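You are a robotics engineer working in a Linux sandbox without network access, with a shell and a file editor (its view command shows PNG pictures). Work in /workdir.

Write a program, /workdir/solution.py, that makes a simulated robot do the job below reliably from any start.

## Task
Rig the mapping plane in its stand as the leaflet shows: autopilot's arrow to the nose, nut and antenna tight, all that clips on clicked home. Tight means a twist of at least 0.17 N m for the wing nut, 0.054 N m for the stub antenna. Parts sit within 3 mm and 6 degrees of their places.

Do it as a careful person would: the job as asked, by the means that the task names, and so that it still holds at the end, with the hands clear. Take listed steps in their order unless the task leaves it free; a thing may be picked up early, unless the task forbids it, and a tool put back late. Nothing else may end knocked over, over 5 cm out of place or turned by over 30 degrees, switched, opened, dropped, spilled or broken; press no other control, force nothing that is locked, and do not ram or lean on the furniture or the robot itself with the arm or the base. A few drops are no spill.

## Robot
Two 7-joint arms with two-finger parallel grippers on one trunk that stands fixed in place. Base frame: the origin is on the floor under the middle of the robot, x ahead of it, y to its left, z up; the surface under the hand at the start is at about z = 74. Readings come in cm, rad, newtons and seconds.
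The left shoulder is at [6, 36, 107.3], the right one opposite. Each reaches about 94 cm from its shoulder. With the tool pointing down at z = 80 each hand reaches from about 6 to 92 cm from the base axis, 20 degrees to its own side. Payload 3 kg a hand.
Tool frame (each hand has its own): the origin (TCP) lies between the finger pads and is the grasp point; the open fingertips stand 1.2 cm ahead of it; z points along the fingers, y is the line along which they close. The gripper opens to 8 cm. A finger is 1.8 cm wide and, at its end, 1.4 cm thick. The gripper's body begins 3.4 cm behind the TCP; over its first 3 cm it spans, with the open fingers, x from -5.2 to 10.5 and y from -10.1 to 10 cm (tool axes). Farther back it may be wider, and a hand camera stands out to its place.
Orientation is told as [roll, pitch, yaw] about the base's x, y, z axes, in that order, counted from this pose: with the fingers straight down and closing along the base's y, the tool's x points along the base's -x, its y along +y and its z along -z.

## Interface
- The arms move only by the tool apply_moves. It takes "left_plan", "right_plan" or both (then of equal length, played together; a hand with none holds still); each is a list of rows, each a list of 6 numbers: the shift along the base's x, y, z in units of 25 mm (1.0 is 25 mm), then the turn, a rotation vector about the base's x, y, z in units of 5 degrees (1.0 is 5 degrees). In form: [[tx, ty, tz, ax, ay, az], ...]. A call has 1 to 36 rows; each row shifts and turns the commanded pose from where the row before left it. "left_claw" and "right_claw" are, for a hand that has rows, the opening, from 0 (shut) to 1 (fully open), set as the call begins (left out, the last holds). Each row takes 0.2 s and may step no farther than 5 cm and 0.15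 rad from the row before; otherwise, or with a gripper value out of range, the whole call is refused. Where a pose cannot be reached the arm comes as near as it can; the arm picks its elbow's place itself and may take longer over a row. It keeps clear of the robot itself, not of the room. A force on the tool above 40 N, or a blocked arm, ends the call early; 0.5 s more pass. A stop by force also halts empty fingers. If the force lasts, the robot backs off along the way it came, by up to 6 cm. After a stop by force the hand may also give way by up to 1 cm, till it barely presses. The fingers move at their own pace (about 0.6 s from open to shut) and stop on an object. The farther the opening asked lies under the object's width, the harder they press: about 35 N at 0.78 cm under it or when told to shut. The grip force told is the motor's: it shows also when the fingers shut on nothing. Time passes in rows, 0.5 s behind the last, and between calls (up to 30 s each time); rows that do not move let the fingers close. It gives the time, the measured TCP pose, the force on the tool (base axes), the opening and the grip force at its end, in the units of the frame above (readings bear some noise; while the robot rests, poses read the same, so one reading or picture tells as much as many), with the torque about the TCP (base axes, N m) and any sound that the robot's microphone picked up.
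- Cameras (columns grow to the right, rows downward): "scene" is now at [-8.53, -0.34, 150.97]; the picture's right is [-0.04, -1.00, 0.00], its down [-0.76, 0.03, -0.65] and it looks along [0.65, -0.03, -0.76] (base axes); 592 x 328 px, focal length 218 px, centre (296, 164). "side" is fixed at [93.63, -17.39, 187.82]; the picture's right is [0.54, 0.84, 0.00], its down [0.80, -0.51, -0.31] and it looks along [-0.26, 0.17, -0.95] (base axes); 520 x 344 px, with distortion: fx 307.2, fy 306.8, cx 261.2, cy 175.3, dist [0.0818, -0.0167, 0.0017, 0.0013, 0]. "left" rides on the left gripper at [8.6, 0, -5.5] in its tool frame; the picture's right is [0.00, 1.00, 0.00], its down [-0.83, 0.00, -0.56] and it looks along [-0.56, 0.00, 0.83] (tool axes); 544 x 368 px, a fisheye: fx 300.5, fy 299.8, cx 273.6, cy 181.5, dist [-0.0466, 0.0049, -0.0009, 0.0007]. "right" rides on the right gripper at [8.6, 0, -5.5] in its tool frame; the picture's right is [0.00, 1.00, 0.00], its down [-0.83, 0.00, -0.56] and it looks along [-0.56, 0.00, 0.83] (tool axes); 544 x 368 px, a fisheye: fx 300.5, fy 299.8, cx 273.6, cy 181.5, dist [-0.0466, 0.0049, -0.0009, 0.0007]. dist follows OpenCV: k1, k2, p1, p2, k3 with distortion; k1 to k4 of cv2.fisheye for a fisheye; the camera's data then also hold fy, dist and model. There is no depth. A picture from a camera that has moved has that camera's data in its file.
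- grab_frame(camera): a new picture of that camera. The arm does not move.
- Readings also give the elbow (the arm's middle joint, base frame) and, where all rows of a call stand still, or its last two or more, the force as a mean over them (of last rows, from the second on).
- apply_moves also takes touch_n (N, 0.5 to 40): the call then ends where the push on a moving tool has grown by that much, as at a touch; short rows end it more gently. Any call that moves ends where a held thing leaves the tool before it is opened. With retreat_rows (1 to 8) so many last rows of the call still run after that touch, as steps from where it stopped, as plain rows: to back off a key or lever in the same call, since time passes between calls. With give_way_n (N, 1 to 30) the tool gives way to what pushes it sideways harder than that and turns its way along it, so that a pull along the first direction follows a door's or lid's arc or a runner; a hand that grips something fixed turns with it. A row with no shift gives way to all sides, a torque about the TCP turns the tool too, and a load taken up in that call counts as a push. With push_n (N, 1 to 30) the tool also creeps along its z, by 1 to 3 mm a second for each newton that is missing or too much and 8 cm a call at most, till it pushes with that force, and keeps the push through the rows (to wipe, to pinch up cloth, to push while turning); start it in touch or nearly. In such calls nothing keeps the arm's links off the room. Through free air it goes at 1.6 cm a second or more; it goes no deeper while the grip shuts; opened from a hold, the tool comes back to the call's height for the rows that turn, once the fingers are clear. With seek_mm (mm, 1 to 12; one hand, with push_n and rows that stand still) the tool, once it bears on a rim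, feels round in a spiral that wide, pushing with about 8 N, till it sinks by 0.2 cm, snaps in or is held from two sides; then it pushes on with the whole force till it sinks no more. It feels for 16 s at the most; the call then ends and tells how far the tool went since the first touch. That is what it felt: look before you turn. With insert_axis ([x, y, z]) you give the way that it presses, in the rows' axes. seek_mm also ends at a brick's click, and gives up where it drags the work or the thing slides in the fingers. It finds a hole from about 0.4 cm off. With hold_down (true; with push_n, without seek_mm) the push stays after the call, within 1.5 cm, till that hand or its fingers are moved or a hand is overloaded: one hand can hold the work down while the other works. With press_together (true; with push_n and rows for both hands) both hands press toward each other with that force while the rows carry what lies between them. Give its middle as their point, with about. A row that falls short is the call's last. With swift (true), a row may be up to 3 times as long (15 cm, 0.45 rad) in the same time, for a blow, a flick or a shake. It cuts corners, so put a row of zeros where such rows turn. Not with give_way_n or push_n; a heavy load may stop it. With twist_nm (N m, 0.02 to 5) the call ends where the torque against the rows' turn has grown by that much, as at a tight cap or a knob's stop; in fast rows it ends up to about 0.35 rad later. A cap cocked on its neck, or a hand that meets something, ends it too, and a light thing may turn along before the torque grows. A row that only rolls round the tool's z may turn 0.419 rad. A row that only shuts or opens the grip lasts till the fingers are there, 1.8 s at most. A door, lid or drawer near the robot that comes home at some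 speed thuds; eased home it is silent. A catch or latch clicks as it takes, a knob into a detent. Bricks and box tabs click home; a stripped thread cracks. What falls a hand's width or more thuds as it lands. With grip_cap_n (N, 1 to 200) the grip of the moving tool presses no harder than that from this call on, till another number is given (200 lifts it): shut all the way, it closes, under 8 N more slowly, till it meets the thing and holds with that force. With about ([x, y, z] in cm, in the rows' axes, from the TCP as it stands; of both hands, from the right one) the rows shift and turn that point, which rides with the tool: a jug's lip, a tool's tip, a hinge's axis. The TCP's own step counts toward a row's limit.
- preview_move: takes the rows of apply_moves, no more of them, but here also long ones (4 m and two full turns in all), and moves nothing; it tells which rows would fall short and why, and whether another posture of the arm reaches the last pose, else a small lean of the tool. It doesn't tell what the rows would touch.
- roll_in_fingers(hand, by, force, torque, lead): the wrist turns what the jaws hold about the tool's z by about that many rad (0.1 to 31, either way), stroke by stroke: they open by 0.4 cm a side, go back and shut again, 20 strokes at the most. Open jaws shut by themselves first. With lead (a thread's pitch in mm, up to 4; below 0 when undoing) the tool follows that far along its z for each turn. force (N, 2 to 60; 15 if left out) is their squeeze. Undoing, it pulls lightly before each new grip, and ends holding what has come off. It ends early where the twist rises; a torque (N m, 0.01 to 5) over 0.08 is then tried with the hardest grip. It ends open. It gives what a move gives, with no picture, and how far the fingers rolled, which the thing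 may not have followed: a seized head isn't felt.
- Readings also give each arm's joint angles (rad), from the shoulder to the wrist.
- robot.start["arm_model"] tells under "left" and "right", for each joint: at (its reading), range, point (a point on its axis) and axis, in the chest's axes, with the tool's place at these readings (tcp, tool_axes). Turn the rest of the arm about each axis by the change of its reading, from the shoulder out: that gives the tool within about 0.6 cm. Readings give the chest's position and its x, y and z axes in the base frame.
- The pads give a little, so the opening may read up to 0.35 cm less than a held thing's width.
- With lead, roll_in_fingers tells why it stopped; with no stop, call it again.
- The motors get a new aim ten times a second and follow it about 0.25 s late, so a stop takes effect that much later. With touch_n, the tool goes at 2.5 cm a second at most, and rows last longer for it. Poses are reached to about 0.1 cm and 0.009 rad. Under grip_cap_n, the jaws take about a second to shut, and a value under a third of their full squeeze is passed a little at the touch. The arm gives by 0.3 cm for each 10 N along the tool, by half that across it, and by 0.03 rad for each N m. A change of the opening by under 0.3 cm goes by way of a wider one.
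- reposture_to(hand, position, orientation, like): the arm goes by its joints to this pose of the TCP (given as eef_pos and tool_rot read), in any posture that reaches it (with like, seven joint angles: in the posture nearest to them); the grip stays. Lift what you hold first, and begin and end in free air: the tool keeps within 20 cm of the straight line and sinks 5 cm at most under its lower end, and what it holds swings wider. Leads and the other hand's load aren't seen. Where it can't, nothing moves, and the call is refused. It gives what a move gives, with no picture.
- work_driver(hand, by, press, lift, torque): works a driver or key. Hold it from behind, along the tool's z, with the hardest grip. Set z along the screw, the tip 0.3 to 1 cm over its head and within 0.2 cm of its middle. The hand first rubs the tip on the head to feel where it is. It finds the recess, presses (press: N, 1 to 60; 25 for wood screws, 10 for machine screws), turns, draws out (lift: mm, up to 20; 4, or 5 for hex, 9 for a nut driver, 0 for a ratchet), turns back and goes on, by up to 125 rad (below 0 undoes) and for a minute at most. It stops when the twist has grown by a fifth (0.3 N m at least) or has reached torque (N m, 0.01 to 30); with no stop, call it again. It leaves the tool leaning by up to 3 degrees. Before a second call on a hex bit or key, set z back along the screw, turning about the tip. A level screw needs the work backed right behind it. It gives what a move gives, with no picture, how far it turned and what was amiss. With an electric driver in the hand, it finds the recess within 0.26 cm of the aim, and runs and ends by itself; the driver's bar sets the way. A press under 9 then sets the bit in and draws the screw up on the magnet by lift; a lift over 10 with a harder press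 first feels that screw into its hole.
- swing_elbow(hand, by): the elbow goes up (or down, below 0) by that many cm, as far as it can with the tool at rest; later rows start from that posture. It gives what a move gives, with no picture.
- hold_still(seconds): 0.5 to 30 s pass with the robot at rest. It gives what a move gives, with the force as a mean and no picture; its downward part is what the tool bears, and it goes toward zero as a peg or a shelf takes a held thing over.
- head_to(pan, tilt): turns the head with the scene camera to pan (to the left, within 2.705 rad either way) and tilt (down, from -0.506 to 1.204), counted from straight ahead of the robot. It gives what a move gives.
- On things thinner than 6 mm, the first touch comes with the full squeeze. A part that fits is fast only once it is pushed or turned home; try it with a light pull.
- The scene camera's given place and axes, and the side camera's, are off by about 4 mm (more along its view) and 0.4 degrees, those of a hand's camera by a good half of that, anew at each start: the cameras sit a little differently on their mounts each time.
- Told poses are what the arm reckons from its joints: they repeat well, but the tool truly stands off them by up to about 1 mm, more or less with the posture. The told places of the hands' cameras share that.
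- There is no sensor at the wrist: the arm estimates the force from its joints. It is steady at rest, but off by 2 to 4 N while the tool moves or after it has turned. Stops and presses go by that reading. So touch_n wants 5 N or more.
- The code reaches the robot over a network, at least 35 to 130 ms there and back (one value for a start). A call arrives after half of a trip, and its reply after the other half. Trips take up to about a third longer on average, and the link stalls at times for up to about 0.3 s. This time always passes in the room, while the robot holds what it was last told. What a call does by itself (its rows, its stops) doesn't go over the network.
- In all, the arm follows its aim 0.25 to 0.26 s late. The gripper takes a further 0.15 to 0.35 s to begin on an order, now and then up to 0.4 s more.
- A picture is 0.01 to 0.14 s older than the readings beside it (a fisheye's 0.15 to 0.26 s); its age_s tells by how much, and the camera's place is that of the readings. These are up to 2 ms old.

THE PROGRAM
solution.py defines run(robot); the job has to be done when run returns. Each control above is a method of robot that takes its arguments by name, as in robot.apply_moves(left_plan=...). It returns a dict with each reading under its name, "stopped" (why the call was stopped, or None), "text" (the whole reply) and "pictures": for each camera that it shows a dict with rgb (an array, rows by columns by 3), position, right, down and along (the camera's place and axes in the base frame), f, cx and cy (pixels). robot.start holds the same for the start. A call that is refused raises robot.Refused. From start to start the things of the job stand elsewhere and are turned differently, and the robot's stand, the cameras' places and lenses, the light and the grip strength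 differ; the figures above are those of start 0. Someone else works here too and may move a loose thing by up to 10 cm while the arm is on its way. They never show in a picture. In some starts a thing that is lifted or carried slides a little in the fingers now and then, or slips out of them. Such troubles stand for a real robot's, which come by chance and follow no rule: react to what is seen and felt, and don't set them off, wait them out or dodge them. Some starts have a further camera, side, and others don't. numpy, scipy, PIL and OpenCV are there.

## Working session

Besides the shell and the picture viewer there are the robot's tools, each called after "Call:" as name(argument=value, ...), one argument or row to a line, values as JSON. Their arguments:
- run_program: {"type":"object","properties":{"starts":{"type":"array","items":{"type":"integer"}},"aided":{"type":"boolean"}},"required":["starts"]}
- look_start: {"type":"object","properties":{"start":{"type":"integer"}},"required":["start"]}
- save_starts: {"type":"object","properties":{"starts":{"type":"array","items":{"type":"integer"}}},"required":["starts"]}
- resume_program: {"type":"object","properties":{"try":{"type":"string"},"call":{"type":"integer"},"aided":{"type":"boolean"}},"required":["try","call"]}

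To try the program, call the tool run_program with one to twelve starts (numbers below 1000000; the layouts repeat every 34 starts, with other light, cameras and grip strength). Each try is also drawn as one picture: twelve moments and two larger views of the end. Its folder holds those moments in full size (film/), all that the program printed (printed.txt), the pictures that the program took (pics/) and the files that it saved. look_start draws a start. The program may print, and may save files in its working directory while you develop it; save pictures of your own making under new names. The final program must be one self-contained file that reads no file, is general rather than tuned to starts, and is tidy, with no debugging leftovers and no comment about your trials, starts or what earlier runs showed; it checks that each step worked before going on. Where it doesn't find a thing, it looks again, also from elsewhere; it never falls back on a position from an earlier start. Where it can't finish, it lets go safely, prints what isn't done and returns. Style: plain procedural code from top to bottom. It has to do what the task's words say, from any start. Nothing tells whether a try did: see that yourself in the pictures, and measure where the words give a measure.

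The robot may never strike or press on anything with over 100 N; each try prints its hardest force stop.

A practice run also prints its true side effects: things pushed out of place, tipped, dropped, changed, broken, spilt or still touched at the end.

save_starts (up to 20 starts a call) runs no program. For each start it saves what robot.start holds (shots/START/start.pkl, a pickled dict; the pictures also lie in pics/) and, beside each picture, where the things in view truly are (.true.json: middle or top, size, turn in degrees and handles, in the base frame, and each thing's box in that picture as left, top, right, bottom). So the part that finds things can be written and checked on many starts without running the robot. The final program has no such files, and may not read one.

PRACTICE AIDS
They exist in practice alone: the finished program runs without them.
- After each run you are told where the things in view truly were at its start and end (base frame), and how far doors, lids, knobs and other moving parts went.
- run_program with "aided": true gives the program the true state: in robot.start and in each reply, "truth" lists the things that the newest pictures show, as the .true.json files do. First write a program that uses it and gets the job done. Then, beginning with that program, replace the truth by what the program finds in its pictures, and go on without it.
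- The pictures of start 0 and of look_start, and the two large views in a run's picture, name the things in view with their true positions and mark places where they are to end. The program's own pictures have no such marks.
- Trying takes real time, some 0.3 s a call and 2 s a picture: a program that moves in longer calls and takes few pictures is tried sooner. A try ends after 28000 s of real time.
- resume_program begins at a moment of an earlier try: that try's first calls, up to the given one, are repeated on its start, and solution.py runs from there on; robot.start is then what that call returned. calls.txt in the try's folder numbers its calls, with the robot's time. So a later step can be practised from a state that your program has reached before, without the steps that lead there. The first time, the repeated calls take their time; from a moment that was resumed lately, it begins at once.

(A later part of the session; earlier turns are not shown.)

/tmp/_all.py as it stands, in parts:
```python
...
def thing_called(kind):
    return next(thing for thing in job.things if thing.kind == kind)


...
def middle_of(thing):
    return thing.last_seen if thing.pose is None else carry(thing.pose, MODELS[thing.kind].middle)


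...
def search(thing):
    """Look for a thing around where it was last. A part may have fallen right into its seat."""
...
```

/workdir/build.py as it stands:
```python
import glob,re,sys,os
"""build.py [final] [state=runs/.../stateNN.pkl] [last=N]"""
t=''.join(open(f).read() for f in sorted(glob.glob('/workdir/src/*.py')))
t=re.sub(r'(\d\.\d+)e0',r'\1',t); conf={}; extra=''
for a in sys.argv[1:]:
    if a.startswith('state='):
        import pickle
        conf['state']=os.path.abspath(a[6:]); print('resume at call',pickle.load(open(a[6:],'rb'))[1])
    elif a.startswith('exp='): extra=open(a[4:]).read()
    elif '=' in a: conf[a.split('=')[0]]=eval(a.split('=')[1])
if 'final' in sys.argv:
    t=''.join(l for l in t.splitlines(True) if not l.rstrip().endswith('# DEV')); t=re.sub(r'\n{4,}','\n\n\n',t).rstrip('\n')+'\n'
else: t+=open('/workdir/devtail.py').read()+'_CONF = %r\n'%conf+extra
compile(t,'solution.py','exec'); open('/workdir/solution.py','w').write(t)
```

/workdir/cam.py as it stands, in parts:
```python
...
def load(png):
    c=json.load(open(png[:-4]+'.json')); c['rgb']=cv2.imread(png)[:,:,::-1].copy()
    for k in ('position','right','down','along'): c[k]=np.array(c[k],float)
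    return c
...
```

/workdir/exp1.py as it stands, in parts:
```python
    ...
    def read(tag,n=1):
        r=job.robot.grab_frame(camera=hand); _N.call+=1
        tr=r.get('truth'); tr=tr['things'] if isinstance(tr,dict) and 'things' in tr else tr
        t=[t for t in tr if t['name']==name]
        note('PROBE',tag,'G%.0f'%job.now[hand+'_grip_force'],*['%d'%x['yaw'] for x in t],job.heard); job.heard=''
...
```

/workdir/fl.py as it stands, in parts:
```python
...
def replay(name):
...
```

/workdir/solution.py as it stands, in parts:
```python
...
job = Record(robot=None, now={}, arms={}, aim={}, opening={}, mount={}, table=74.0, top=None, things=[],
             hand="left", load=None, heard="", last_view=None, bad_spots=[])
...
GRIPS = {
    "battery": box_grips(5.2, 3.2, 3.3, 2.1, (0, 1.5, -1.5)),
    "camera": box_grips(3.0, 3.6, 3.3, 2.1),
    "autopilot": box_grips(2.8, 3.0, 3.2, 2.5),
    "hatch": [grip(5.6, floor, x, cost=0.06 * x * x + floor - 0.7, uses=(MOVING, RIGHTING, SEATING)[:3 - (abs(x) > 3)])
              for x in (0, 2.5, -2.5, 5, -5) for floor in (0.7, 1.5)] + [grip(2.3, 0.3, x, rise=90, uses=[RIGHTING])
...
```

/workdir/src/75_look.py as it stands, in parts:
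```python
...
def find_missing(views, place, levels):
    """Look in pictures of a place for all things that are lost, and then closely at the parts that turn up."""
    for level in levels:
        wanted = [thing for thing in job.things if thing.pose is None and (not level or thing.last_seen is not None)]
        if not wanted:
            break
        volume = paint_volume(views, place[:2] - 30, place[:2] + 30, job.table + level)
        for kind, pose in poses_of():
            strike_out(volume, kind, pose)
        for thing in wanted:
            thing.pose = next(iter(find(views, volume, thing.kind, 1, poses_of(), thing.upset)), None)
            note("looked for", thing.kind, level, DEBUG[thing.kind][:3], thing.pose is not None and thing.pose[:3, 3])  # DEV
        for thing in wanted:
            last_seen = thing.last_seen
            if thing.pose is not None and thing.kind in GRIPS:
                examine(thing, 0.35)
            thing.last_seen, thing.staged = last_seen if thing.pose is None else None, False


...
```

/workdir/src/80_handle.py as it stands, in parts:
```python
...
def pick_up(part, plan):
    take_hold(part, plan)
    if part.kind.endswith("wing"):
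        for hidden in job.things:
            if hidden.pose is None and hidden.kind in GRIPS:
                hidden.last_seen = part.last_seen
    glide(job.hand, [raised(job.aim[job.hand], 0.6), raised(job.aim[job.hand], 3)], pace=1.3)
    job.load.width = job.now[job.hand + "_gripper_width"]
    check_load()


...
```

```bash
cd /workdir && cat src/60_plan.py
```

```text
# ---------------------------------------------------------------- room for the hand

MAP_CELL, MAP_STEP, MAP_TOP = 0.15, 0.11, 238
MAP_CORNER, MAP_SIZE = np.array([10.0, -84.0]), (760, 1120)
MARGINS = (0.15, 0.5, 1.0, 1.7)


def shell(solids, spacing):
    """Points on the faces of convex solids."""
    points = np.vstack([cover(corners[face], spacing) for corners in solids for face in ConvexHull(corners).simplices])
    points = np.vstack([*solids, points])
    return points[thinned(points, spacing)].astype(np.float32)


FINGER_POINTS = shell([corners for _, corners in SHAPES["finger"][0]] + [box(span(0.88), (0, 1.4), (0, 1.2))], 0.3)
BODY_POINTS = shell([np.vstack([box(span(2.1), span(10.1), [-3.4]), box(span(3.1), span(10.4), (-6.5, -11.0))]),
                     box((-5.2, -2.5), span(1.7), (-7.7, -3.9)),
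                     carry(shift(9.15, 0, -6.25) @ turn(y=-0.6), box(span(1.1), span(1.2), span(1.0))),
                     mirrored([(2.5, 0.6, -8.0), (2.5, 0.6, -9.0), (8.6, 0.6, -6.1), (8.6, 0.6, -7.0)])], 0.7)
KEY_POINTS = BODY_POINTS[BODY_POINTS[:, 2] > -7.8][spread_out(BODY_POINTS[BODY_POINTS[:, 2] > -7.8], 90)]
WRIST_POINTS = shell([post(0, 0, [(5.5, -11.0), (5.5, -28.0)], 10)], 2.0)
BALL_POINTS = shell([post(0, 0, [(2.5, -6.0), (5.5, -3.5), (6.5, 0), (5.5, 3.5)], 8)], 2.2)


def map_cells(points):
    cells = ((points[..., :2] - MAP_CORNER) / MAP_CELL + 0.5).astype(np.int32)
    return np.clip(cells[..., 0], 0, MAP_SIZE[0] - 1), np.clip(cells[..., 1], 0, MAP_SIZE[1] - 1)


def height_maps(things):
    """How high the things stand over the table, grown by each of the margins."""
    return drawn_maps(tuple((kind, tuple(pose.ravel())) for kind, pose in things))


@functools.lru_cache(8)
def drawn_maps(things):
    heights = np.zeros(MAP_SIZE, np.uint8)
    for kind, pose in things:
        points = carry(np.reshape(pose, (4, 4)), MODELS[kind].skin)
        steps = np.clip(np.round((points[:, 2] - job.table) / MAP_STEP), 1, MAP_TOP).astype(np.uint8)
        np.maximum.at(heights, map_cells(points), steps)
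    left, top, columns, rows = cv2.boundingRect(heights)
    used = np.s_[max(top - 12, 0):top + rows + 12, max(left - 12, 0):left + columns + 12]
    maps = np.zeros((len(MARGINS), *MAP_SIZE), np.uint8)
    for k, margin in enumerate(MARGINS):
        size = 2 * round(margin / MAP_CELL) + 1
        grown = cv2.dilate(heights[used], cv2.getStructuringElement(cv2.MORPH_ELLIPSE, (size, size)))
        maps[k][used] = grown + (grown > 0) * np.uint8(0.7 * margin / MAP_STEP)
    return maps


def gap_maps(things):
    """The height maps, each with the floor and the roof of the gap under the plane."""
    aloft = [carry(pose, MODELS[kind].corners)[:, 2].min() > job.table + 2.5 for kind, pose in things]
    mirror = shift(z=2 * job.table + MAP_TOP * MAP_STEP) @ np.diag([1, 1, -1, 1])
    floors = height_maps([thing for thing, high in zip(things, aloft) if not high])
    roofs = MAP_TOP - height_maps([(kind, mirror @ pose) for kind, pose in itertools.compress(things, aloft)])
    return np.stack([height_maps(things), floors, roofs], 1)


def margins_kept(points, maps):
    """For rows of points, how many of the maps all of a row lie above, or in the gap of."""
    cells, steps = map_cells(points), (points[..., 2] - job.table) / MAP_STEP
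    if maps.ndim == 3:
        return sum((steps >= heights[cells]).all(-1).astype(int) for heights in maps)
    return sum(((steps >= heights[cells]) | (steps >= floor[cells]) & (steps < roof[cells])).all(-1).astype(int)
               for heights, floor, roof in maps)


def placed(poses, points):
    """The points carried by each of the poses."""
    poses = np.asarray(poses, np.float32)
    return np.asarray(points, np.float32) @ poses[:, :3, :3].transpose(0, 2, 1) + poses[:, None, :3, 3]


def finger_points(opening):
    return np.vstack([carry(finger, FINGER_POINTS) for finger in finger_poses(min(opening, WIDEST))])


def arm_is_clear(hand, tools, joints, maps):
    """Whether the wrist and the forearm, which bulges inward, pass over all things and by the parked arm."""
    _, points, axes = arm_poses(hand, joints)
    wrist, forearm, inward = points[:, 4], points[:, 3] - points[:, 4], -SIDE[hand] * axes[:, 5]
    balls = [(wrist + part * forearm + bulge * inward)[:, None] + size * BALL_POINTS
             for part, bulge, size in ((0, 0, 1), (0.2, 0, 1), (0, 8.7, 0.8), (0.17, 7.5, 0.65))]
    other = HANDS[hand == "left"]
    parked = np.linspace(carry(job.arms[other].chest, job.arms[other].points[0]), parking(other)[:3, 3], 6)
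    apart = length((wrist[:, None] - parked)[..., :2]).min(1) > 21
    return apart & (margins_kept(np.concatenate(balls + [placed(tools, WRIST_POINTS)], 1), maps[3:]) > 0)


def slant(tools):
    return np.arccos(np.clip(-tools[..., 2, 2], -1, 1))


def still_open(costs):
    """The indices of the finite costs, in batches."""
    indices = np.flatnonzero(costs < np.inf)
    return [indices[first:first + 200] for first in range(0, len(indices), 200)]


def stance_costs(hand, tools, width, maps):
    """How awkward each tool pose is around a thing so wide (inf: no reach or no room), and the joints."""
    tools, fingers = np.asarray(tools), finger_points(width + 0.5)
    joints, across = np.zeros((len(tools), 7)), np.maximum(-SIDE[hand] * tools[:, 1, 3], 0)
    costs = np.where((across > 28) | (slant(tools) > 70 * DEG), np.inf, 0.015 * across)
    for pose in job.bad_spots:
        costs += 3 * (length((tools - pose)[:, :2, 3]) < 3) * (np.abs(tools - pose)[:, :3, :3].max((1, 2)) < 0.2)
    for points, lowest, grown, prices in ((KEY_POINTS, 0.3, maps[1:2], [0]), (fingers, 0.03, maps[:3], [1.2, 0.3, 0]),
                                          (BODY_POINTS, 0.3, maps[1:], [1.0, 0.3, 0])):
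        for some in still_open(costs):
            there = placed(tools[some], points)
            costs[some] += np.take([np.inf, *prices],
                                   margins_kept(there, grown) * (there[..., 2].min(1) > job.table + lowest))
    for some in still_open(costs):
        joints[some], strain = solve_arm(hand, tools[some])
        costs[some] += np.where(arm_is_clear(hand, tools[some], joints[some], maps), strain, np.inf)
    return costs, joints


# ---------------------------------------------------------------- grips and seats

SEATING, MOVING, RIGHTING, TURNING, ASKEW, PRESSING = "seating", "moving", "righting", "turning", "askew", "pressing"


def grip(width, floor, x=0.0, y=0.0, angles=(90,), rise=0, cost=0.0, uses=(SEATING, MOVING, RIGHTING)):
    """Where a part may be held: the fingers close along one of the angles and reach down to the floor."""
    ways = [(turn(z=angle * DEG) @ turn(y=rise * DEG))[:3, 0] * sign for angle in angles for sign in (1, -1)]
    return Record(width=width, floor=floor, point=np.array([x, y, floor + 0.85]), ways=ways, cost=cost, uses=uses)


def askew_grips(long, wide, top, xs=(0,), most=90, rises=(0, 10, -10, 20, -20)):
    """For tight corners: the jaws catch the top of a block at any angle, and turn it as they close."""
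    grips = []
    for x, angle, rise, bite in itertools.product(xs, range(90 - most, 91 + most, 10), rises, (1.1, 0.6)):
        along, across = np.abs([np.cos(angle * DEG), np.sin(angle * DEG)]) + 1e-6
        width = min(long * along + wide * across, (wide + 2.4 * along) / across, (long + 2.4 * across) / along)
        slope = np.sin(abs(rise) * DEG)
        off = abs(angle - 90) if most < 90 else min(angle % 90, -angle % 90)
        if width < 7.4 and (not x or abs(angle - 90) < 60):
            grips.append(grip(width + 1.7 * slope, max(top - bite - slope * width / 2, 0.15), x, 0, [angle], rise,
                              0.04 * off + 0.08 * abs(rise) + 2 * (1.1 - bite), [ASKEW]))
    return grips


def box_grips(long, wide, top, floor, xs=(0,)):
    return ([grip(wide, floor, uses=(SEATING, MOVING)), grip(long, floor, angles=[0], cost=0.2, uses=[MOVING]),
             grip(wide, 0.6 * top - 0.85, uses=[RIGHTING]), grip(long, 0.6 * top - 0.85, angles=[0], uses=[RIGHTING])]
            + askew_grips(long, wide, top, xs))


ROUND = range(0, 180, 15)


def disc_grips(wide, floor):
    return [grip(wide, floor, angles=ROUND)] + [
        grip(wide + 0.02 * abs(rise), 0.6, angles=range(0, 180, 6), rise=rise, cost=0.08 * abs(rise), uses=[ASKEW])
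        for rise in (6, -6, 11, -11)]


WINGS = (("green wing", 1), ("red wing", -1))
GRIPS = {
    "battery": box_grips(5.2, 3.2, 3.3, 2.1, (0, 1.5, -1.5)),
    "camera": box_grips(3.0, 3.6, 3.3, 2.1),
    "autopilot": box_grips(2.8, 3.0, 3.2, 2.5),
    "hatch": [grip(5.6, floor, x, cost=0.06 * x * x + floor - 0.7, uses=(MOVING, RIGHTING, SEATING)[:3 - (abs(x) > 3)])
              for x in (0, 2.5, -2.5, 5, -5) for floor in (0.7, 1.5)] + [grip(2.3, 0.3, x, rise=90, uses=[RIGHTING])
                                                                         for x in span(2.5)],
    "gps": disc_grips(3.2, 0.25),
    **{wing: [grip(2.3, 1.4, -0.6, way * 9.2), grip(1.9, 1.3, -0.6, way * 16.5, cost=1.0),
              grip(6.95, -0.6, 0.2, way * 26.3, [0], uses=[TURNING]),
              grip(7.4, -0.6, 0.15, way * 21, [0], uses=[RIGHTING])] for wing, way in WINGS},
    "clamp": [grip(5.4, 0.17), grip(7.6, 0.17, angles=[0], cost=2.5, uses=[MOVING])]
    + [grip(5.4, 0.17, x, cost=0.6, uses=[MOVING]) for x in span(2)],
    "nut": disc_grips(2.5, 0.3) + [grip(2.5, 0.85, angles=ROUND, cost=1.0, uses=[MOVING])],
    "servo": box_grips(2.3, 1.2, 2.3, 1.1),
    "pod": [grip(2.4, 1.32, -0.4), grip(2.4, 1.32, 0.6, uses=[TURNING])] + askew_grips(9.0, 2.4, 2.4, (0.3, -2.4), 40)
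    + [grip(2.4, 1.32, x, rise=rise, cost=0.3 + 0.03 * abs(rise), uses=[MOVING])
       for x in (0.3, -2.4) for rise in (0, 12, -12, 21, -21)]
    + [grip(2.4, 1.32, -2.8, rise=side * rise, uses=[RIGHTING])
       for rise in (30, 42, 52, 58, 64, 75) for side in (1, -1)],
    "winglet": [grip(0.5, 2.2, 0.5), grip(0.5, 3.6, 1.2, cost=0.6), grip(0.5, 4.5, 1.6, cost=1.2, uses=[MOVING]),
                grip(4.2, 0.38, 0.1, angles=[0], uses=[RIGHTING]), grip(5.4, 1.8, 1.2, rise=90, uses=[ASKEW])]
    + askew_grips(3.0, 0.5, 5.0, [1.5], 50),
    "tailplane": [grip(5.0, 0.15, y=y, angles=[0], cost=0.3 * abs(y)) for y in (0, 1.0, -1.0)]
    + [grip(5.1, 0.15, 0.22, -1.7 * way, [17.3 * way], cost=2.5, uses=[SEATING]) for way in (1, -1)]
    + [grip(1.0, 0.8, 0.4, uses=[PRESSING])],
    "fin": [grip(0.6, 4.6, 0.7), grip(0.6, 6.2, 1.3, cost=0.6), grip(0.6, 7.2, 1.6, cost=1.2, uses=[MOVING]),
            grip(4.8, 0.6, angles=[0], uses=[RIGHTING]),
            grip(3.5, 3.6, 0.8, angles=[0], rise=13, cost=8.0, uses=[ASKEW])]
    + askew_grips(3.2, 0.6, 7.5, [1.4], 50),
    "antenna": [grip(1.1, 4.1, angles=ROUND, uses=(SEATING, MOVING)),
                grip(0.95, 4.9, angles=ROUND, cost=1.0, uses=[MOVING]),
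                grip(1.2, 2.2, angles=ROUND, uses=(MOVING, RIGHTING))],
}
TILTS = np.array([turn(y=angle * DEG) for angle in (0, 8, -8, 16, -16, 24, -24, 30, -30, 36, -36, 41, -41, 46, -46,
                                                    54, -54)])
PAD_CORNERS = box(span(0.88), [0], (-0.5, 1.2))


def seat(kind, base, x, y, z, depth, turns=(0,), leans=(0,), tilt=31):
    """A step of the leaflet: the part's place on its base, how deep it goes in, and the turns that look alike.

    At the end of the arms' reach the part may go in at one of the leans, and the hand may tilt on it.
    """
    return Record(kind=kind, base=base, place=shift(x, y, z), depth=depth, turns=[turn(z=a * DEG) for a in turns],
                  leans=np.multiply(leans, DEG), tilt=tilt * DEG)


EITHER_WAY, ANY_WAY = (0, 180), range(0, 360, 15)
STEPS = [seat("battery", "fuselage", -15.6, 0, 4.35, 1.8, EITHER_WAY),
         seat("camera", "fuselage", -10.9, 0, 4.35, 1.8, EITHER_WAY),
         seat("autopilot", "fuselage", -7.35, 0, 4.35, 1.8),
         seat("hatch", "fuselage", -12.0, 0, 6.17, 2.4, EITHER_WAY),
         seat("gps", "hatch", 0, 0, 2.37, 0.9, ANY_WAY),
         *[seat(wing, "fuselage", 0, 0, 8.58, 2.0) for wing, _ in WINGS],
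         seat("clamp", "fuselage", 0, 0, 9.78, 1.85, EITHER_WAY),
         seat("nut", "fuselage", 0, 0, 10.58, 1.05, ANY_WAY, tilt=2),
         *[seat("servo", wing, -0.6, way * 16.49, 1.38, 0.8, EITHER_WAY) for wing, way in WINGS],
         *[seat("pod", wing, -0.6, way * 9.2, 1.36, 0.8) for wing, way in WINGS],
         *[seat("winglet", wing, -0.6, way * 26.58, 1.4, 0.8) for wing, way in WINGS],
         seat("tailplane", "fuselage", 16.02, 0, 7.95, 2.0, leans=(0, 4, 7, 9, 11, 13, 15), tilt=47),
         seat("fin", "fuselage", 16.02, 0, 8.75, 1.2, tilt=47),
         seat("antenna", "fuselage", 7.8, 0, 8.7, 0.9, ANY_WAY, (0, 1.5, 3, 4), tilt=2)]
TWIST = {"nut": 0.17, "antenna": 0.054}
CLIPS = ("hatch", "gps", "pod", "winglet", "fin")


def grip_poses(hold, pose):
    """The tool poses that take a thing at this pose by one of its grips."""
    tools = np.zeros((0, 4, 4))
    for closing in hold.ways @ pose[:3, :3].T:
        if abs(closing[2]) < 0.38:
            along = (closing * closing[2] - UP) / np.sqrt(1 - closing[2] ** 2)
            upright = shift(*carry(pose, hold.point))
            upright[:3, :3] = np.transpose([np.cross(closing, along), closing, along])
            tools = np.vstack([tools, upright @ TILTS @ shift(z=-0.35)])
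    if is_upright(pose):
        tools[:, :3, 3] += np.outer(hold.floor - placed(inverse(pose) @ tools, PAD_CORNERS)[..., 2].min(1), pose[:3, 2])
    lowest = placed(tools, PAD_CORNERS)[..., 2].min(1) - np.abs(tools[:, 2, 1]) * (hold.width / 2 + 1.7)
    tools[:, 2, 3] += np.maximum(job.table + 0.1 - lowest, 0)
    return tools[(lowest > job.table - 0.15) | (ASKEW not in hold.uses)]


def is_covered(kind, pose, others, margin):
    """Whether a wing or the tailplane reaches over the thing, or within this margin of it."""
    points = carry(pose, MODELS[kind].skin[MODELS[kind].skin_picks])
    return any(hidden_by(MODELS[other], place, points, points[0] + 1e4 * UP, margin).any()
               for other, place in others if other.endswith(("wing", "tailplane"))
               and carry(place, MODELS[other].middle)[2] > points[:, 2].mean() + 0.5)


def pick_options(kind, pose, others, use, count, tilt=np.pi):
    """For each hand and grip, the best tool poses that take the thing, with their costs and joints."""
    if is_covered(kind, pose, others, 0.1):
        return []
    maps, options = height_maps(others), []
    with_itself = height_maps([(kind, pose)])[1:2]
    for hold in (hold for hold in GRIPS[kind] if use in hold.uses):
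        tools = grip_poses(hold, pose)
        tools = tools[-tools[:, :3, 2] @ pose[:3, 2] >= np.cos(tilt)]
        for hand in HANDS:
            costs, joints = stance_costs(hand, tools, hold.width, maps)
            costs += hold.cost + 1.5 * slant(tools) + 0.15 * (hand != job.hand)
            best = np.argsort(costs)[:np.isfinite(costs).sum()]
            best = best[margins_kept(placed(tools[best], BODY_POINTS), with_itself) > 0][:count]
< truncated lines 269-280 >
...s else np.inf


def carry_plans(pose, options, goals, others, strict=0.5):
    """Ways to take a thing from its pose to one of the goals, the best first.

    goals are pairs of a pose and its cost; strict weighs the tool's slant there.
    """
    maps, plans = height_maps(others), []
    for option in options if goals else ():
        ends = (np.array([goal for goal, _ in goals]) @ inverse(pose) @ option.tools[:, None]).reshape(-1, 4, 4)
        costs, joints = stance_costs(option.hand, ends, option.hold.width, maps)
        swing = np.abs(joints - np.repeat(option.joints, len(goals), 0)).max(1)
        costs += (option.costs[:, None] + [cost for _, cost in goals]).ravel() + strict * slant(ends) ** 2 + 0.1 * swing
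        plans += [Record(hand=option.hand, hold=option.hold, tool=inverse(pose) @ option.tools[k // len(goals)],
                         goal=goals[k % len(goals)][0], cost=costs[k]) for k in np.flatnonzero(costs < np.inf)]
    return sorted(plans, key=lambda plan: plan.cost)


# ---------------------------------------------------------------- planning ahead

def poses_of(*left_out):
    return [(thing.kind, thing.pose) for thing in job.things
            if thing.pose is not None and not any(thing is other for other in left_out)]


def thing_called(kind):
    return next(thing for thing in job.things if thing.kind == kind)


def loose_parts():
    return [thing for thing in job.things if thing.kind in GRIPS and not thing.seated and thing.pose is not None]


def middle_of(thing):
    return thing.last_seen if thing.pose is None else carry(thing.pose, MODELS[thing.kind].middle)


def seat_pose(step):
    base = thing_called(step.base)
    if base.seated:
        return base.pose @ step.place
    return seat_pose(next(other for other in STEPS if other.kind == step.base)) @ step.place


def seat_plans(part, pose, others):
    """Ways to take the part straight to its seat."""
    step = STEPS[part.step]
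    options, home = pick_options(part.kind, pose, others, SEATING, 32, step.tilt), seat_pose(step)
    for angle in step.leans:
        leaning = raised(home, 5 * angle) @ turn(y=-angle)
        plans = carry_plans(pose, options, [(leaning @ alike, 60 * angle) for alike in step.turns], others, 6.0)
        if plans:
            return plans
    return []


def rigged_up_to(number):
    """The things that stay, with the plane as it is before this step."""
    return ([(kind, pose) for kind, pose in poses_of() if kind not in GRIPS]
            + [(step.kind, seat_pose(step)) for step in STEPS[:number]])


def would_be_shut_in(part, number):
    """Whether this step would leave a loose part hard to get at."""
    step = STEPS[number]
    if number < 3 or not near_to([(step.kind, seat_pose(step))], part.kind, part.pose, 22.0):
        return False
    after = pick_cost(part.kind, part.pose, rigged_up_to(number + 1))
    return after > 2.2 and after >= pick_cost(part.kind, part.pose, rigged_up_to(number)) + 0.8


def room_around(others):
    """For each map cell, how far it is to the nearest thing or to the table's edge."""
    free = job.top & (height_maps(others)[0] == 0)
    return cv2.distanceTransform(free.astype(np.uint8), cv2.DIST_L2, 3) * MAP_CELL


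def free_places(part, stance, count):
    """Poses and costs for the part, standing that way up, at so many bare spots in each strip of the table."""
    model, target = MODELS[part.kind], carry(seat_pose(STEPS[part.step]), MODELS[part.kind].middle)
    rigged = rigged_up_to(len(STEPS))
    room = room_around(rigged + poses_of(part))
    headroom = room_around([(kind, pose) for kind, pose in rigged if kind != "rest"])
    spots = np.array(list(itertools.product(range(36, 85, 2), range(-62, 63, 2), [job.table])))
    worth = (0.4 * np.minimum(room[map_cells(spots)] - model.radius, 5)
             + 0.2 * np.minimum(headroom[map_cells(spots)], 12)
             - 0.02 * (length(spots - middle_of(part)) + length(spots - target))
             - sum(length(spots - place) < model.radius + 14 for place in part.keep_off) * 3.0)
    centred, places = shift(*-carry(stance, model.middle)[:2]) @ stance, []
    for strip in (0, 1, 2, 3) * count:
        best = np.where(np.digitize(spots[:, 1], (-27, 0, 27)) == strip, worth, -np.inf).argmax()
        spot, value = spots[best], worth[best]
        worth[length(spots - spot) < 9] = -np.inf
        for angle in np.arange(0, 360, 30) * DEG:
            goal = shift(*spot) @ turn(z=angle) @ centred
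            spare = room[map_cells(carry(goal, model.skin[model.skin_picks]))].min()
            if spare > 1.0:
                places.append((goal, 0.3 * max(3 - spare, 0) - value))
    return places


def rocking_path(kind, pose, tool):
    """Tool poses that let a leaning part, which pivots between the fingers, down onto its foot."""
    corners, twist = carry(pose, MODELS[kind].corners), np.r_[0, 0, 0, turn_between(pose, at_rest(kind, pose))]
    straighten, pivot, path = -0.4 * twist * (length(twist) > 45 * DEG), corners[corners[:, 2].argmin()], []
    for share in np.linspace(0, 1, int(length(twist) / (2.5 * DEG)) + 2):
        rocked, there = nudged(SAME, share * twist, pivot), nudged(tool, share * straighten, tool[:3, 3])
        there[:3, 3] = carry(rocked, tool[:3, 3]) + (pivot[2] - carry(rocked, corners)[:, 2].min()) * UP
        path.append(raised(there, max(job.table + 0.1 - carry(there, PAD_CORNERS)[:, 2].min(), 0)))
    return path


def turning_plans(part, pose, others):
    """Ways to turn a long part over: it is taken by one end, stood on the other, and let down beyond that."""
    options, goals = pick_options(part.kind, pose, others, TURNING, 40), []
    for (goal, cost), angle in itertools.product(free_places(part, SAME, 4) if options else (), (1.1, 1.25, 1.4)):
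        along = MODELS[part.kind].middle - options[0].hold.point
        leaning = resting(part.kind, goal, np.sin(angle) * np.round(along / length(along)) - np.cos(angle) * UP)
        goals.append((raised(leaning, job.table), cost + 4 * angle))
    return [plan for plan in carry_plans(pose, options, goals, others)[:80]
            for way in [rocking_path(part.kind, plan.goal, plan.goal @ plan.tool)[::-5]]
            if np.isfinite(stance_costs(plan.hand, way, WIDEST, height_maps(others))[0]).all()]


def righting_plans(part, pose, others):
    """Ways to give a fallen part a quarter turn: taken with the hand tilted one way, set down tilted the other."""
    if lean(pose) > 130 * DEG and any(TURNING in hold.uses for hold in GRIPS[part.kind]):
        return turning_plans(part, pose, others)
    if lean(pose) > 130 * DEG or part.kind == "hatch" and abs(pose[2, 1]) > 0.7:
        downs = [down for down in SIDES if down in FALLEN.get(part.kind, ()) and abs(pose[2, :3] @ down) < 0.7]
    else:
        downs = [-UP]
    askew = 0.9 if part.kind == "pod" else 0.15
    shorts = (19, 30, 40) if part.kind == "pod" or 105 * DEG < lean(pose) < 130 * DEG else (0, 7, 13, 16, 19)
    options, plans = pick_options(part.kind, pose, others, RIGHTING, 400), []
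    for down in np.array(downs):
        fitting, goals = [], []
        for option in options:
            level = np.abs(option.tools[:, :3, 1] @ np.transpose([UP, pose[:3, :3] @ down])).max(1) < askew
            if level.any():
                fitting.append(changed(option, tools=option.tools[level], costs=option.costs[level],
                                       joints=option.joints[level]))
        for goal, cost in free_places(part, resting(part.kind, SAME, down), 3) if fitting else ():
            for short in np.radians(shorts):
                leaning = resting(part.kind, goal, np.cos(short) * down - np.sin(short) * pose[2, :3])
                goals.append((raised(leaning, job.table), cost + 6 * short + 36 * short ** 2))
        plans += carry_plans(pose, fitting, goals, others)
    return sorted(plans, key=lambda plan: plan.cost)


def best_onward(part, plans):
    """Of ways to set a part down, the best one from whose end it can go on toward its seat in its turn."""
    later = rigged_up_to(part.step) + [(other.kind, other.pose) for other in loose_parts() if other.step > part.step]
    plans = list({id(plan.goal): plan for plan in plans[::-1]}.values())
    plans.sort(key=lambda plan: plan.cost)
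    totals = []
    for plan in plans:
        pose = raised(at_rest(part.kind, plan.goal), job.table)
        upright = is_upright(pose)
        onward = seat_plans(part, pose, later) if upright else righting_plans(part, pose, poses_of(part))
        totals.append(plan.cost + (onward[0].cost if onward else np.inf) + 9 * is_covered(part.kind, pose, later, 2.0))
        if np.isfinite(totals).sum() >= (8 if upright else 3) and (min(totals) < plan.cost + 4 or not upright):
            break
    return plans[np.argmin(totals)] if plans else None


def righting_plan(part, others):
    return None if is_upright(part.pose) else best_onward(part, righting_plans(part, part.pose, others))


def aside_plan(part, others, use=None):
    """The best way to set a part down, the same way up, on bare table."""
    options = pick_options(part.kind, part.pose, others, use or moving_use(part.pose), 4)[:4]
    goals = free_places(part, raised(at_rest(part.kind, part.pose), 0.2), 4) if options else []
    return best_onward(part, carry_plans(part.pose, options, goals, others))


def askew_plan(part, others):
    return aside_plan(part, others, ASKEW)


def bearing_points(part):
    """The foot of a part, and places on its top that lie over it."""
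    skin, rest = carry(part.pose, MODELS[part.kind].skin), at_rest(part.kind, part.pose)
    heights = (carry(rest, MODELS[part.kind].skin) if length(turn_between(part.pose, rest)) < 20 * DEG else skin)[:, 2]
    foot = skin[heights < heights.min() + 0.2]
    points = np.vstack([foot.mean(0) + share * (foot[spread_out(foot, count)] - foot.mean(0))
                        for share, count in ((0, 1), (0.35, 4), (0.7, 8), (0.87, 4))])
    points = points[thinned(points - points[0], 0.6)]
    points[:, 2] = [skin[length((skin - point)[:, :2]) < 0.7, 2].max(initial=0) for point in points]
    return foot, points


def fingertip_poses(opening):
    """Tool poses that set the lowest fingertip on the origin."""
    rises = (4, -4, 12, -12, 22, -22) if opening else (0, 12, -12, 22, -22)
    tools = np.vstack([turn(z=yaw * DEG) @ DOWN @ TILTS[:15] @ turn(x=rise * DEG)
                       for yaw in range(0, 360, 10) for rise in rises])
    tips = placed(tools, box(span(0.61), span(1.43 + opening / 2), [1.2]))
    bearing = tips[..., 2:] < tips[..., 2:].min(1, keepdims=True) + 0.01
    tools[:, :3, 3] = -(tips * bearing).sum(1) / bearing.sum(1)
    return tools


def open_ways(part, others):
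    """The best few straight shifts over bare table after which the part can be gripped, with their costs."""
    outline, ways = carry(part.pose, MODELS[part.kind].skin[MODELS[part.kind].skin_picks]), []
    gaps = gap_maps(others)[:2]
    for way in np.vstack([ring(0, 0, 0, distance, 16) for distance in (2.0, 4.0, 6.5, 9.0, 13.0, 18.0, 24.0)]):
        if length(way) > 10 and len(ways) > 11:
            break
        track = outline + 0.2 * UP + np.linspace(0.6 / length(way), 1, 15)[:, None, None] * way
        spare = margins_kept(track, gaps)
        if spare.all() and (np.diff(spare) >= 0).all() and spare[-1] == 2 and job.top[map_cells(track)].all():
            cost = pick_cost(part.kind, shift(*way) @ part.pose, others) + 0.012 * way @ way
            if cost < np.inf:
                ways.append((cost, way))
    return sorted(ways, key=lambda pair: pair[0])[:12]


def slide_plan(part, others, opening=0.0):
    """A way to slide a low or fallen part, under a fingertip, to where it can be gripped.

    Where the plane is in the way from above, the hand comes down at an entry farther out and reaches in under it.
    """
    (foot, spots), turns = bearing_points(part), fingertip_poses(opening)
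    if spots[:, 2].max() > job.table + 4 and is_upright(part.pose):
        return None
    points, tools = np.repeat(spots, len(turns), 0), np.tile(turns, (len(spots), 1, 1))
    tools[:, :3, 3] += points
    tops, gaps, plans = height_maps(others), gap_maps(others), []
    with_itself = gap_maps([*others, (part.kind, part.pose)])
    first = np.array([stance_costs(hand, tools, opening, gaps)[0] + 3 * slant(tools) for hand in HANDS])
    for cost, way in open_ways(part, others) if first.min() < np.inf else ():
        ahead, astray, _ = ((points - middle_of(part)) @ turn(z=np.arctan2(way[1], way[0]))[:3, :3]).T
        tipping = 0.9 * (points[:, 2] - job.table) - ((foot @ way).max() - points @ way) / length(way)
        costs = cost + first + np.abs(astray) + 0.5 * np.maximum(-ahead, 0) + 6 * np.maximum(tipping, 0)
        for hand, row in zip(HANDS, costs):
            best = np.argsort(row)[:min(300, np.isfinite(row).sum())]

            def costs_at(eighths, maps, lift=0.0):
                return np.array([stance_costs(hand, shift(*k / 8 * way + lift * UP) @ tools[best], opening, maps)[0]
                                 for k in eighths])

            from_above = costs_at(range(0, 9, 2), tops)
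            entries = np.isfinite(from_above).argmax(0) / 4
            totals = row[best] + (costs_at(range(1, 8), gaps).sum(0) + from_above[-1]) / 8
            if entries.any():
                totals += np.where(entries, 3 + costs_at(range(8), with_itself, 0.6).mean(0), 0)
            plans += [Record(hand=hand, tool=inverse(part.pose) @ tools[k], opening=opening, way=way, entry=entry * way,
                             cost=total) for k, entry, total in zip(best, entries, totals) if total < np.inf]
    return min(plans, key=lambda plan: plan.cost, default=None)


def corner_plan(part, others):
    """A finger of the open hand gets farther into a corner than the shut pair."""
    return slide_plan(part, others, WIDEST)


def clearing_plan(part, waiting=()):
    """The next move toward having a part upright and easy to get at: the part to move, and how."""
    part.keep_off, waiting = [middle_of(other) for other in waiting], (*waiting, part)
    near = [other for other in loose_parts() if not any(other is one for one in waiting)
            and near_to([(other.kind, other.pose)], part.kind, part.pose, 11.0)]
    near.sort(key=lambda other: length(carry(other.pose, MODELS[other.kind].skin) - middle_of(part)).min())
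    for planner in (righting_plan, aside_plan, askew_plan, slide_plan, corner_plan):
        plan = planner(part, poses_of(part))
        if plan:
            return part, plan
        if planner is not righting_plan and near and len(waiting) < 4 and planner(part, poses_of(part, *near)):
            hindrance = next(other for count, other in enumerate(near, 1)
                             if count == len(near) or planner(part, poses_of(part, *near[:count])))
            move = clearing_plan(hindrance, waiting)
            if move:
                return move
    return None
```

```bash
cd /workdir && python - <<'E'
import pickle,collections,numpy as np
W=pickle.load(open('worlds.pkl','rb'))
for s,w in sorted(W.items()):
    c=collections.Counter(k for k,_ in w)
    rests=[p for k,p in w if k=='rest']
    out=[]
    for k,p in w:
        if k.endswith('wing') and rests:
            r=min((np.linalg.inv(p)@q for q in rests),key=lambda r:np.linalg.norm(r[:3,3]))
            out.append((k[0],r[:3,3].round(1).tolist(),round(np.degrees(np.arctan2(r[1,0],r[0,0])))))
    print(s,len(w),c['rest'],out)
E
sed -n 170,276p src/40_search.py; sed -n 40,60p src/20_models.py
```

```text
0 23 2 [('g', [3.0, 36.6, -1.1], 91), ('r', [-6.2, -8.1, -0.9], 53)]
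1 23 2 [('g', [0.7, -5.0, -1.1], -94), ('r', [-8.6, -16.4, -1.3], 59)]
2 23 2 [('g', [3.4, -7.4, -1.1], -79), ('r', [1.8, -21.5, -1.2], 73)]
3 23 2 [('g', [6.3, 19.2, -0.8], -79), ('r', [5.9, -7.7, -0.9], 126)]
4 22 1 [('g', [-86.3, -11.0, -1.6], 80), ('r', [3.6, -17.1, -0.5], -17)]
5 22 1 [('g', [-61.1, -53.2, -1.0], 145), ('r', [6.2, -12.4, -1.0], 116)]
6 23 2 [('g', [-8.8, 16.2, -1.3], 18), ('r', [-9.0, -18.6, -1.4], 174)]
7 22 2 [('g', [4.7, 13.4, -1.5], -145), ('r', [4.9, -22.2, -1.6], 133)]
8 23 2 [('g', [-11.7, 24.7, -1.2], 133), ('r', [2.7, -20.8, -1.1], 71)]
9 23 2 [('g', [-2.7, 14.1, -0.6], -169), ('r', [6.0, -6.7, -1.1], -176)]
10 23 2 [('g', [5.5, 2.8, -1.3], -85), ('r', [84.6, 6.5, -1.5], 116)]
11 23 2 [('g', [-4.5, 30.4, -1.0], -80), ('r', [4.6, -16.3, -1.1], 108)]
12 22 1 [('g', [-10.2, 12.6, -1.1], 137), ('r', [-33.4, -101.6, -0.3], -24)]
13 23 2 [('g', [-13.2, 14.4, -1.1], -16), ('r', [3.8, -17.7, -1.0], -13)]
14 23 2 [('g', [-3.8, 13.8, -1.0], 57), ('r', [2.3, -21.2, -1.1], 72)]
15 23 2 [('g', [-6.3, 15.2, -1.0], 76), ('r', [-1.1, 1.4, -1.0], -88)]
16 23 2 [('g', [5.7, 18.1, -1.4], -129), ('r', [-7.5, -16.3, -0.9], 87)]
17 22 1 [('g', [22.9, 13.2, 0.0], -3), ('r', [76.3, 4.1, -1.6], 95)]
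18 23 2 [('g', [3.5, 7.9, -1.5], 78), ('r', [6.4, -12.6, -1.0], -100)]
19 23 2 [('g', [7.2, 8.7, -1.0], -174), ('r', [3.9, -16.8, -1.5], 91)]
20 23 2 [('g', [12.5, 11.4, -1.2], 179), ('r', [-10.3, -11.8, 0.2], 105)]
21 23 2 [('g', [-8.2, 16.2, -1.4], 1), ('r', [2.6, -16.2, -0.5], 175)]
22 23 2 [('g', [-8.5, 12.9, -0.0], 82), ('r', [9.1, -17.0, -1.0], 113)]
23 23 2 [('g', [11.4, 32.2, -1.1], 78), ('r', [-6.7, -13.1, -0.9], -93)]
24 22 1 [('g', [-6.0, 22.5, -1.0], 88), ('r', [87.3, -9.2, -1.6], 100)]
25 23 2 [('g', [-3.4, 8.5, -1.4], -65), ('r', [7.8, -17.2, -1.3], 122)]
26 23 2 [('g', [3.4, 19.7, -1.4], 110), ('r', [-4.8, -1.5, -1.4], -58)]
27 22 1 [('g', [83.8, 7.7, -1.6], 89), ('r', [-12.3, -21.4, -1.3], 16)]
28 22 1 [('g', [81.4, 56.4, -1.6], -95), ('r', [6.3, -13.9, -1.1], 125)]
29 22 2 [('g', [9.4, 11.0, -1.5], -110), ('r', [-24.2, -18.3, -0.8], -171)]
30 21 0 []
31 21 0 []
32 23 2 [('g', [0.5, 6.5, -1.5], 90), ('r', [-3.3, -3.3, -1.1], -35)]
33 23 2 [('g', [5.5, 9.5, -0.9], -120), ('r', [5.1, -6.2, -1.0], 144)]

def near_to(others, kind, pose, distance=8.0):
    middle = carry(pose, MODELS[kind].middle)
    return [(other, place) for other, place in others if length(carry(place, MODELS[other].middle) - middle)
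            < MODELS[kind].radius + MODELS[other].radius + distance]


def settle(views, kind, pose, others, spread=FLAT):
    """The best fit from a rough pose, with the poses that look like it tried too, and its agreement."""
    others = near_to(others, kind, pose)
    views = best_views(views, kind, pose, others, 4)
    if kind.endswith("wing"):
        starts = [raised(pose, 1.0) @ turn(y=tilt * DEG) for tilt in (0, -16, 16)] + [pose]
        fits = [fit_pose(views, kind, start, LOOSE, others, (14, 10, 6, 3)) for start in starts]
    elif spread is LOOSE:
        fits = [fit_pose(views, kind, pose, LOOSE, others, (14, 10, 6, 3))]
    else:
        first = fit_pose(views, kind, pose, FLAT, others, (8, 5, 3))
        pivot = first[:3, 3] if is_upright(first) else carry(first, MODELS[kind].middle)
        starts = [nudged(first, np.r_[0, 0, 0, 0, 0, angle * DEG], pivot) for angle in LOOK_ALIKE.get(kind, ())]
        fits = [first] + [fit_pose(views, kind, start, FLAT, others, (8, 5, 3)) for start in starts]
    shares = [max((share_in_sight(view, kind, fit, others) for view in views), default=0) for fit in fits]
    scores = [agreement(views, kind, fit, others) * min(share / 0.3, 1) for fit, share in zip(fits, shares)]
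    return max(scores), fits[np.argmax(scores)]


def rough_poses(volume, kind, count, fallen):
    """Rounds of poses to try, and how freely to fit them. A fallen part may lie any way up, or lean."""
    def tipped(downs):
        return [pose for down in downs for pose in likely_poses(volume, kind, resting(kind, SAME, down), 2)]

    if fallen:
        yield tipped([-UP, *FALLEN.get(kind, ())]), FLAT
    for pose in likely_poses(volume, kind, SAME, count + 6):
        yield [pose], FLAT
    if fallen:
        yield tipped(ANY_SIDE), LOOSE


def runs_through(kind, pose, others):
    """Whether much of the thing would lie inside another."""
    model = MODELS[kind]
    points, middle = carry(pose, model.skin[model.skin_picks[::5]]), carry(pose, model.middle)
    return any(hidden_by(MODELS[other], place, points, middle, -0.4).mean() > 0.3 for other, place in others)


def find(views, volume, kind, count, others, fallen=False):
    """Poses of up to so many things of a kind besides the known others."""
    fits = []
    for starts, spread in rough_poses(volume, kind, count, fallen):
        fits += [fit for start in starts for fit in [settle(views, kind, start, others, spread)]
                 if volume.corner[2] > job.table + 1 or not runs_through(kind, fit[1], others)]
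        fits.sort(key=lambda pair: -pair[0])
        middles = np.array([carry(pose, MODELS[kind].middle) for _, pose in fits])
        fits = [fit for k, fit in enumerate(fits)
                if (length(middles[:k] - middles[k]) > 0.6 * MODELS[kind].radius).all()]
        if sum(score > 0.6 for score, _ in fits) >= count:
            break
    DEBUG[kind] = [round(float(f[0]), 2) for f in fits]  # DEV
    poses = [pose for score, pose in fits[:count] if score > 0.35]
    for pose in poses:
        strike_out(volume, kind, pose)
    return poses


# The height of the face that bears a print, or the hatch's peg.
MARKED = {"battery": 3.3, "camera": 3.3, "autopilot": 3.25, "gps": 1.4, "hatch": 2.6}


def top_marks(views, kind, pose, others):
    """From -1 where the part's top looks blank to 1 where it shows its mark; 0 if it is out of sight."""
    grid = np.linspace(-0.9, 0.9, 31)
    points, votes = carry(pose, box(grid, grid, [MARKED.get(kind, 0)])), []
    for view in views if kind in MARKED else ():
        ray = view.pose[:3, 3] - points.mean(0)
        if ray @ pose[:3, 2] > 0.3 * length(ray) and in_sight(view, points[::7], others).all():
            red, _, blue = np.log(sample(view.image, project(view, points)) + 25.0).T.reshape(3, 31, 31)
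            face = red - blue if kind == "hatch" else red
            detail = cv2.GaussianBlur(face, None, 1.0) - cv2.GaussianBlur(face, None, 3.2)
            votes.append(np.clip((detail[3:-3, 3:-3].std() - 0.038) / 0.02, -1, 1))
            DEBUG.setdefault("marks", []).append(round(float(detail[3:-3, 3:-3].std()), 3))  # DEV
    return np.mean(votes) if votes else 0.0


def which_way_up(views, kind, pose, others, table):
    """The best fit with any side of the part down at this place, or leaning on something, and its score."""
    model, fits = MODELS[kind], []
    middle, level = carry(pose, model.middle), max(carry(pose, model.corners)[:, 2].min(), table)

    def judged(start, spread, handicap):
        fit = fit_pose(views, kind, start, spread, others, (14, 8, 5, 3))
        handicap += 0.3 * max(table - 0.25 - carry(fit, model.corners)[:, 2].min(), 0)
        return agreement(views, kind, fit, others) + 0.2 * top_marks(views, kind, fit, others) - handicap, fit

    for quarter in Rotation.create_group("O").as_rotvec():
        start = nudged(pose, np.r_[0, 0, 0, pose[:3, :3] @ quarter], middle)
        lying = raised(at_rest(kind, start), level)
        if length(turn_between(start, lying)) < 36 * DEG:
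            fits.append(judged(lying, FLAT, 0.02 * (not is_upright(lying))))
    fits.sort(key=lambda pair: -pair[0])
    DEBUG["way"] = [(round(float(s), 2), int(lean(f) / DEG + 0.5)) for s, f in fits[:12]]  # DEV
    starts = [pose] + [fit for _, fit in fits[:3]]
    fits += [judged(start @ turn(x=roll * DEG), LOOSE, 0.05) for start in starts for roll in (0, 20, -20)]
    return max(fits, key=lambda pair: pair[0])


DEBUG = {}  # DEV

def leaflet_shape():
    return [(WHITE, mirrored([(0, 21.0e0, 0), (14.85e0, 21.0e0, 25.7e0), (14.85, 21.0, 0)]))], [], 1.0


def rest_shape():
    solids = [box(span(0.68e0, x), span(3.39e0), (0, 1.50e0)) for x in span(9.0e0)]
    return [(WOOD, solid) for solid in solids + [box(span(9.0), span(0.79e0), (0, 0.41e0))]], [], 0.5


def wing_shape(side, band):
    root, tip, top = 3.20e0, 28.00e0, 2.12e0
    inner = np.array([(-4.42e0, 0.29e0), (-4.0, 0.91e0), (-3.2, 1.11e0), (-1.8, 1.30e0), (0, 1.13e0), (2.0, 0.80e0),
                      (4.42e0, 0.12e0), (-4.07e0, 0)])
    outer = np.array([(-3.20e0, 0.19e0), (-3.2, 0.35e0), (-2.5, 0.82e0), (-1.4, 0.97e0), (0, 0.90e0), (1.6, 0.63e0),
                      (3.59e0, 0.12e0), (-3.04e0, 0)])
    stations = [root, 19.99e0, 23.97e0, tip]
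    ribs = [np.insert(inner + (outer - inner) * (y - root) / (tip - root), 1, side * y, axis=1) for y in stations]
    solids = [(colour, np.vstack(ribs[k:k + 2])) for k, colour in enumerate((WHITE, band, WHITE))]
    block = 1.14e0
    solids.append((GREY, box(span(4.20e0), (side * 0.49e0, side * root), (0, block))))
```

```bash
cd /workdir && rm -rf src_bak8 && cp -r src src_bak8 && python - <<'E'
import re
p='src/80_handle.py'; s=open(p).read()
a="            if hidden.pose is None and hidden.kind in GRIPS:\n"; assert s.count(a)==1
open(p,'w').write(s.replace(a,"            if hidden.pose is None:\n"))
p='src/75_look.py'; s=open(p).read()
a="        wanted = [thing for thing in job.things if thing.pose is None and (not level or thing.last_seen is not None)]\n"; assert s.count(a)==1
open(p,'w').write(s.replace(a,"        wanted = [thing for thing in job.things\n                  if thing.pose is None and (not level or thing.kind in GRIPS and thing.last_seen is not None)]\n"))
E
python build.py final && diff solution.py final_034.py; awk 'length>120' solution.py; grep -nE "DEV|note\(|DEBUG" solution.py; python -m pyflakes solution.py 2>&1 | head; python -c "import solution"
```

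```text
1208,1209c1208
<             grip(4.8, 0.6, angles=[0], uses=[RIGHTING]),
<             grip(3.5, 3.6, 0.8, angles=[0], rise=13, cost=8.0, uses=[ASKEW])]
---
>             grip(4.8, 0.6, angles=[0], uses=[RIGHTING]), grip(3.5, 3.6, 0.8, angles=[0], rise=13, uses=[ASKEW])]
1727,1728c1726
<         wanted = [thing for thing in job.things
<                   if thing.pose is None and (not level or thing.kind in GRIPS and thing.last_seen is not None)]
---
>         wanted = [thing for thing in job.things if thing.pose is None and (not level or thing.last_seen is not None)]
1890c1888
<             if hidden.pose is None:
---
>             if hidden.pose is None and hidden.kind in GRIPS:
python3.13: No module named pyflakes
```

```bash
cd /workdir && cat > t30.py <<'E'
from fl import *
V=replay('034_start197')
rest=[t for t in job.things if t.kind=='rest' and t.pose is None][0]
rest.last_seen=middle_of(thing_called('green wing'))
dev.look_around=lambda *a:[]
dev.search(rest); print('no views',rest.pose,rest.last_seen)
rest.last_seen=middle_of(thing_called('green wing'))
dev.look_around=lambda *a:V[2:5]
t=time.time(); dev.search(rest); print('survey views',rest.pose,rest.last_seen,time.time()-t)
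E
timeout 500 python t30.py
```

```text
survey {'rest': [0.77, 0.08, 0.07]}
looked for rest 0 [] False
no views None None
looked for rest 0 [0.07, 0.06, 0.02] False
survey views None None 0.43279242515563965
```

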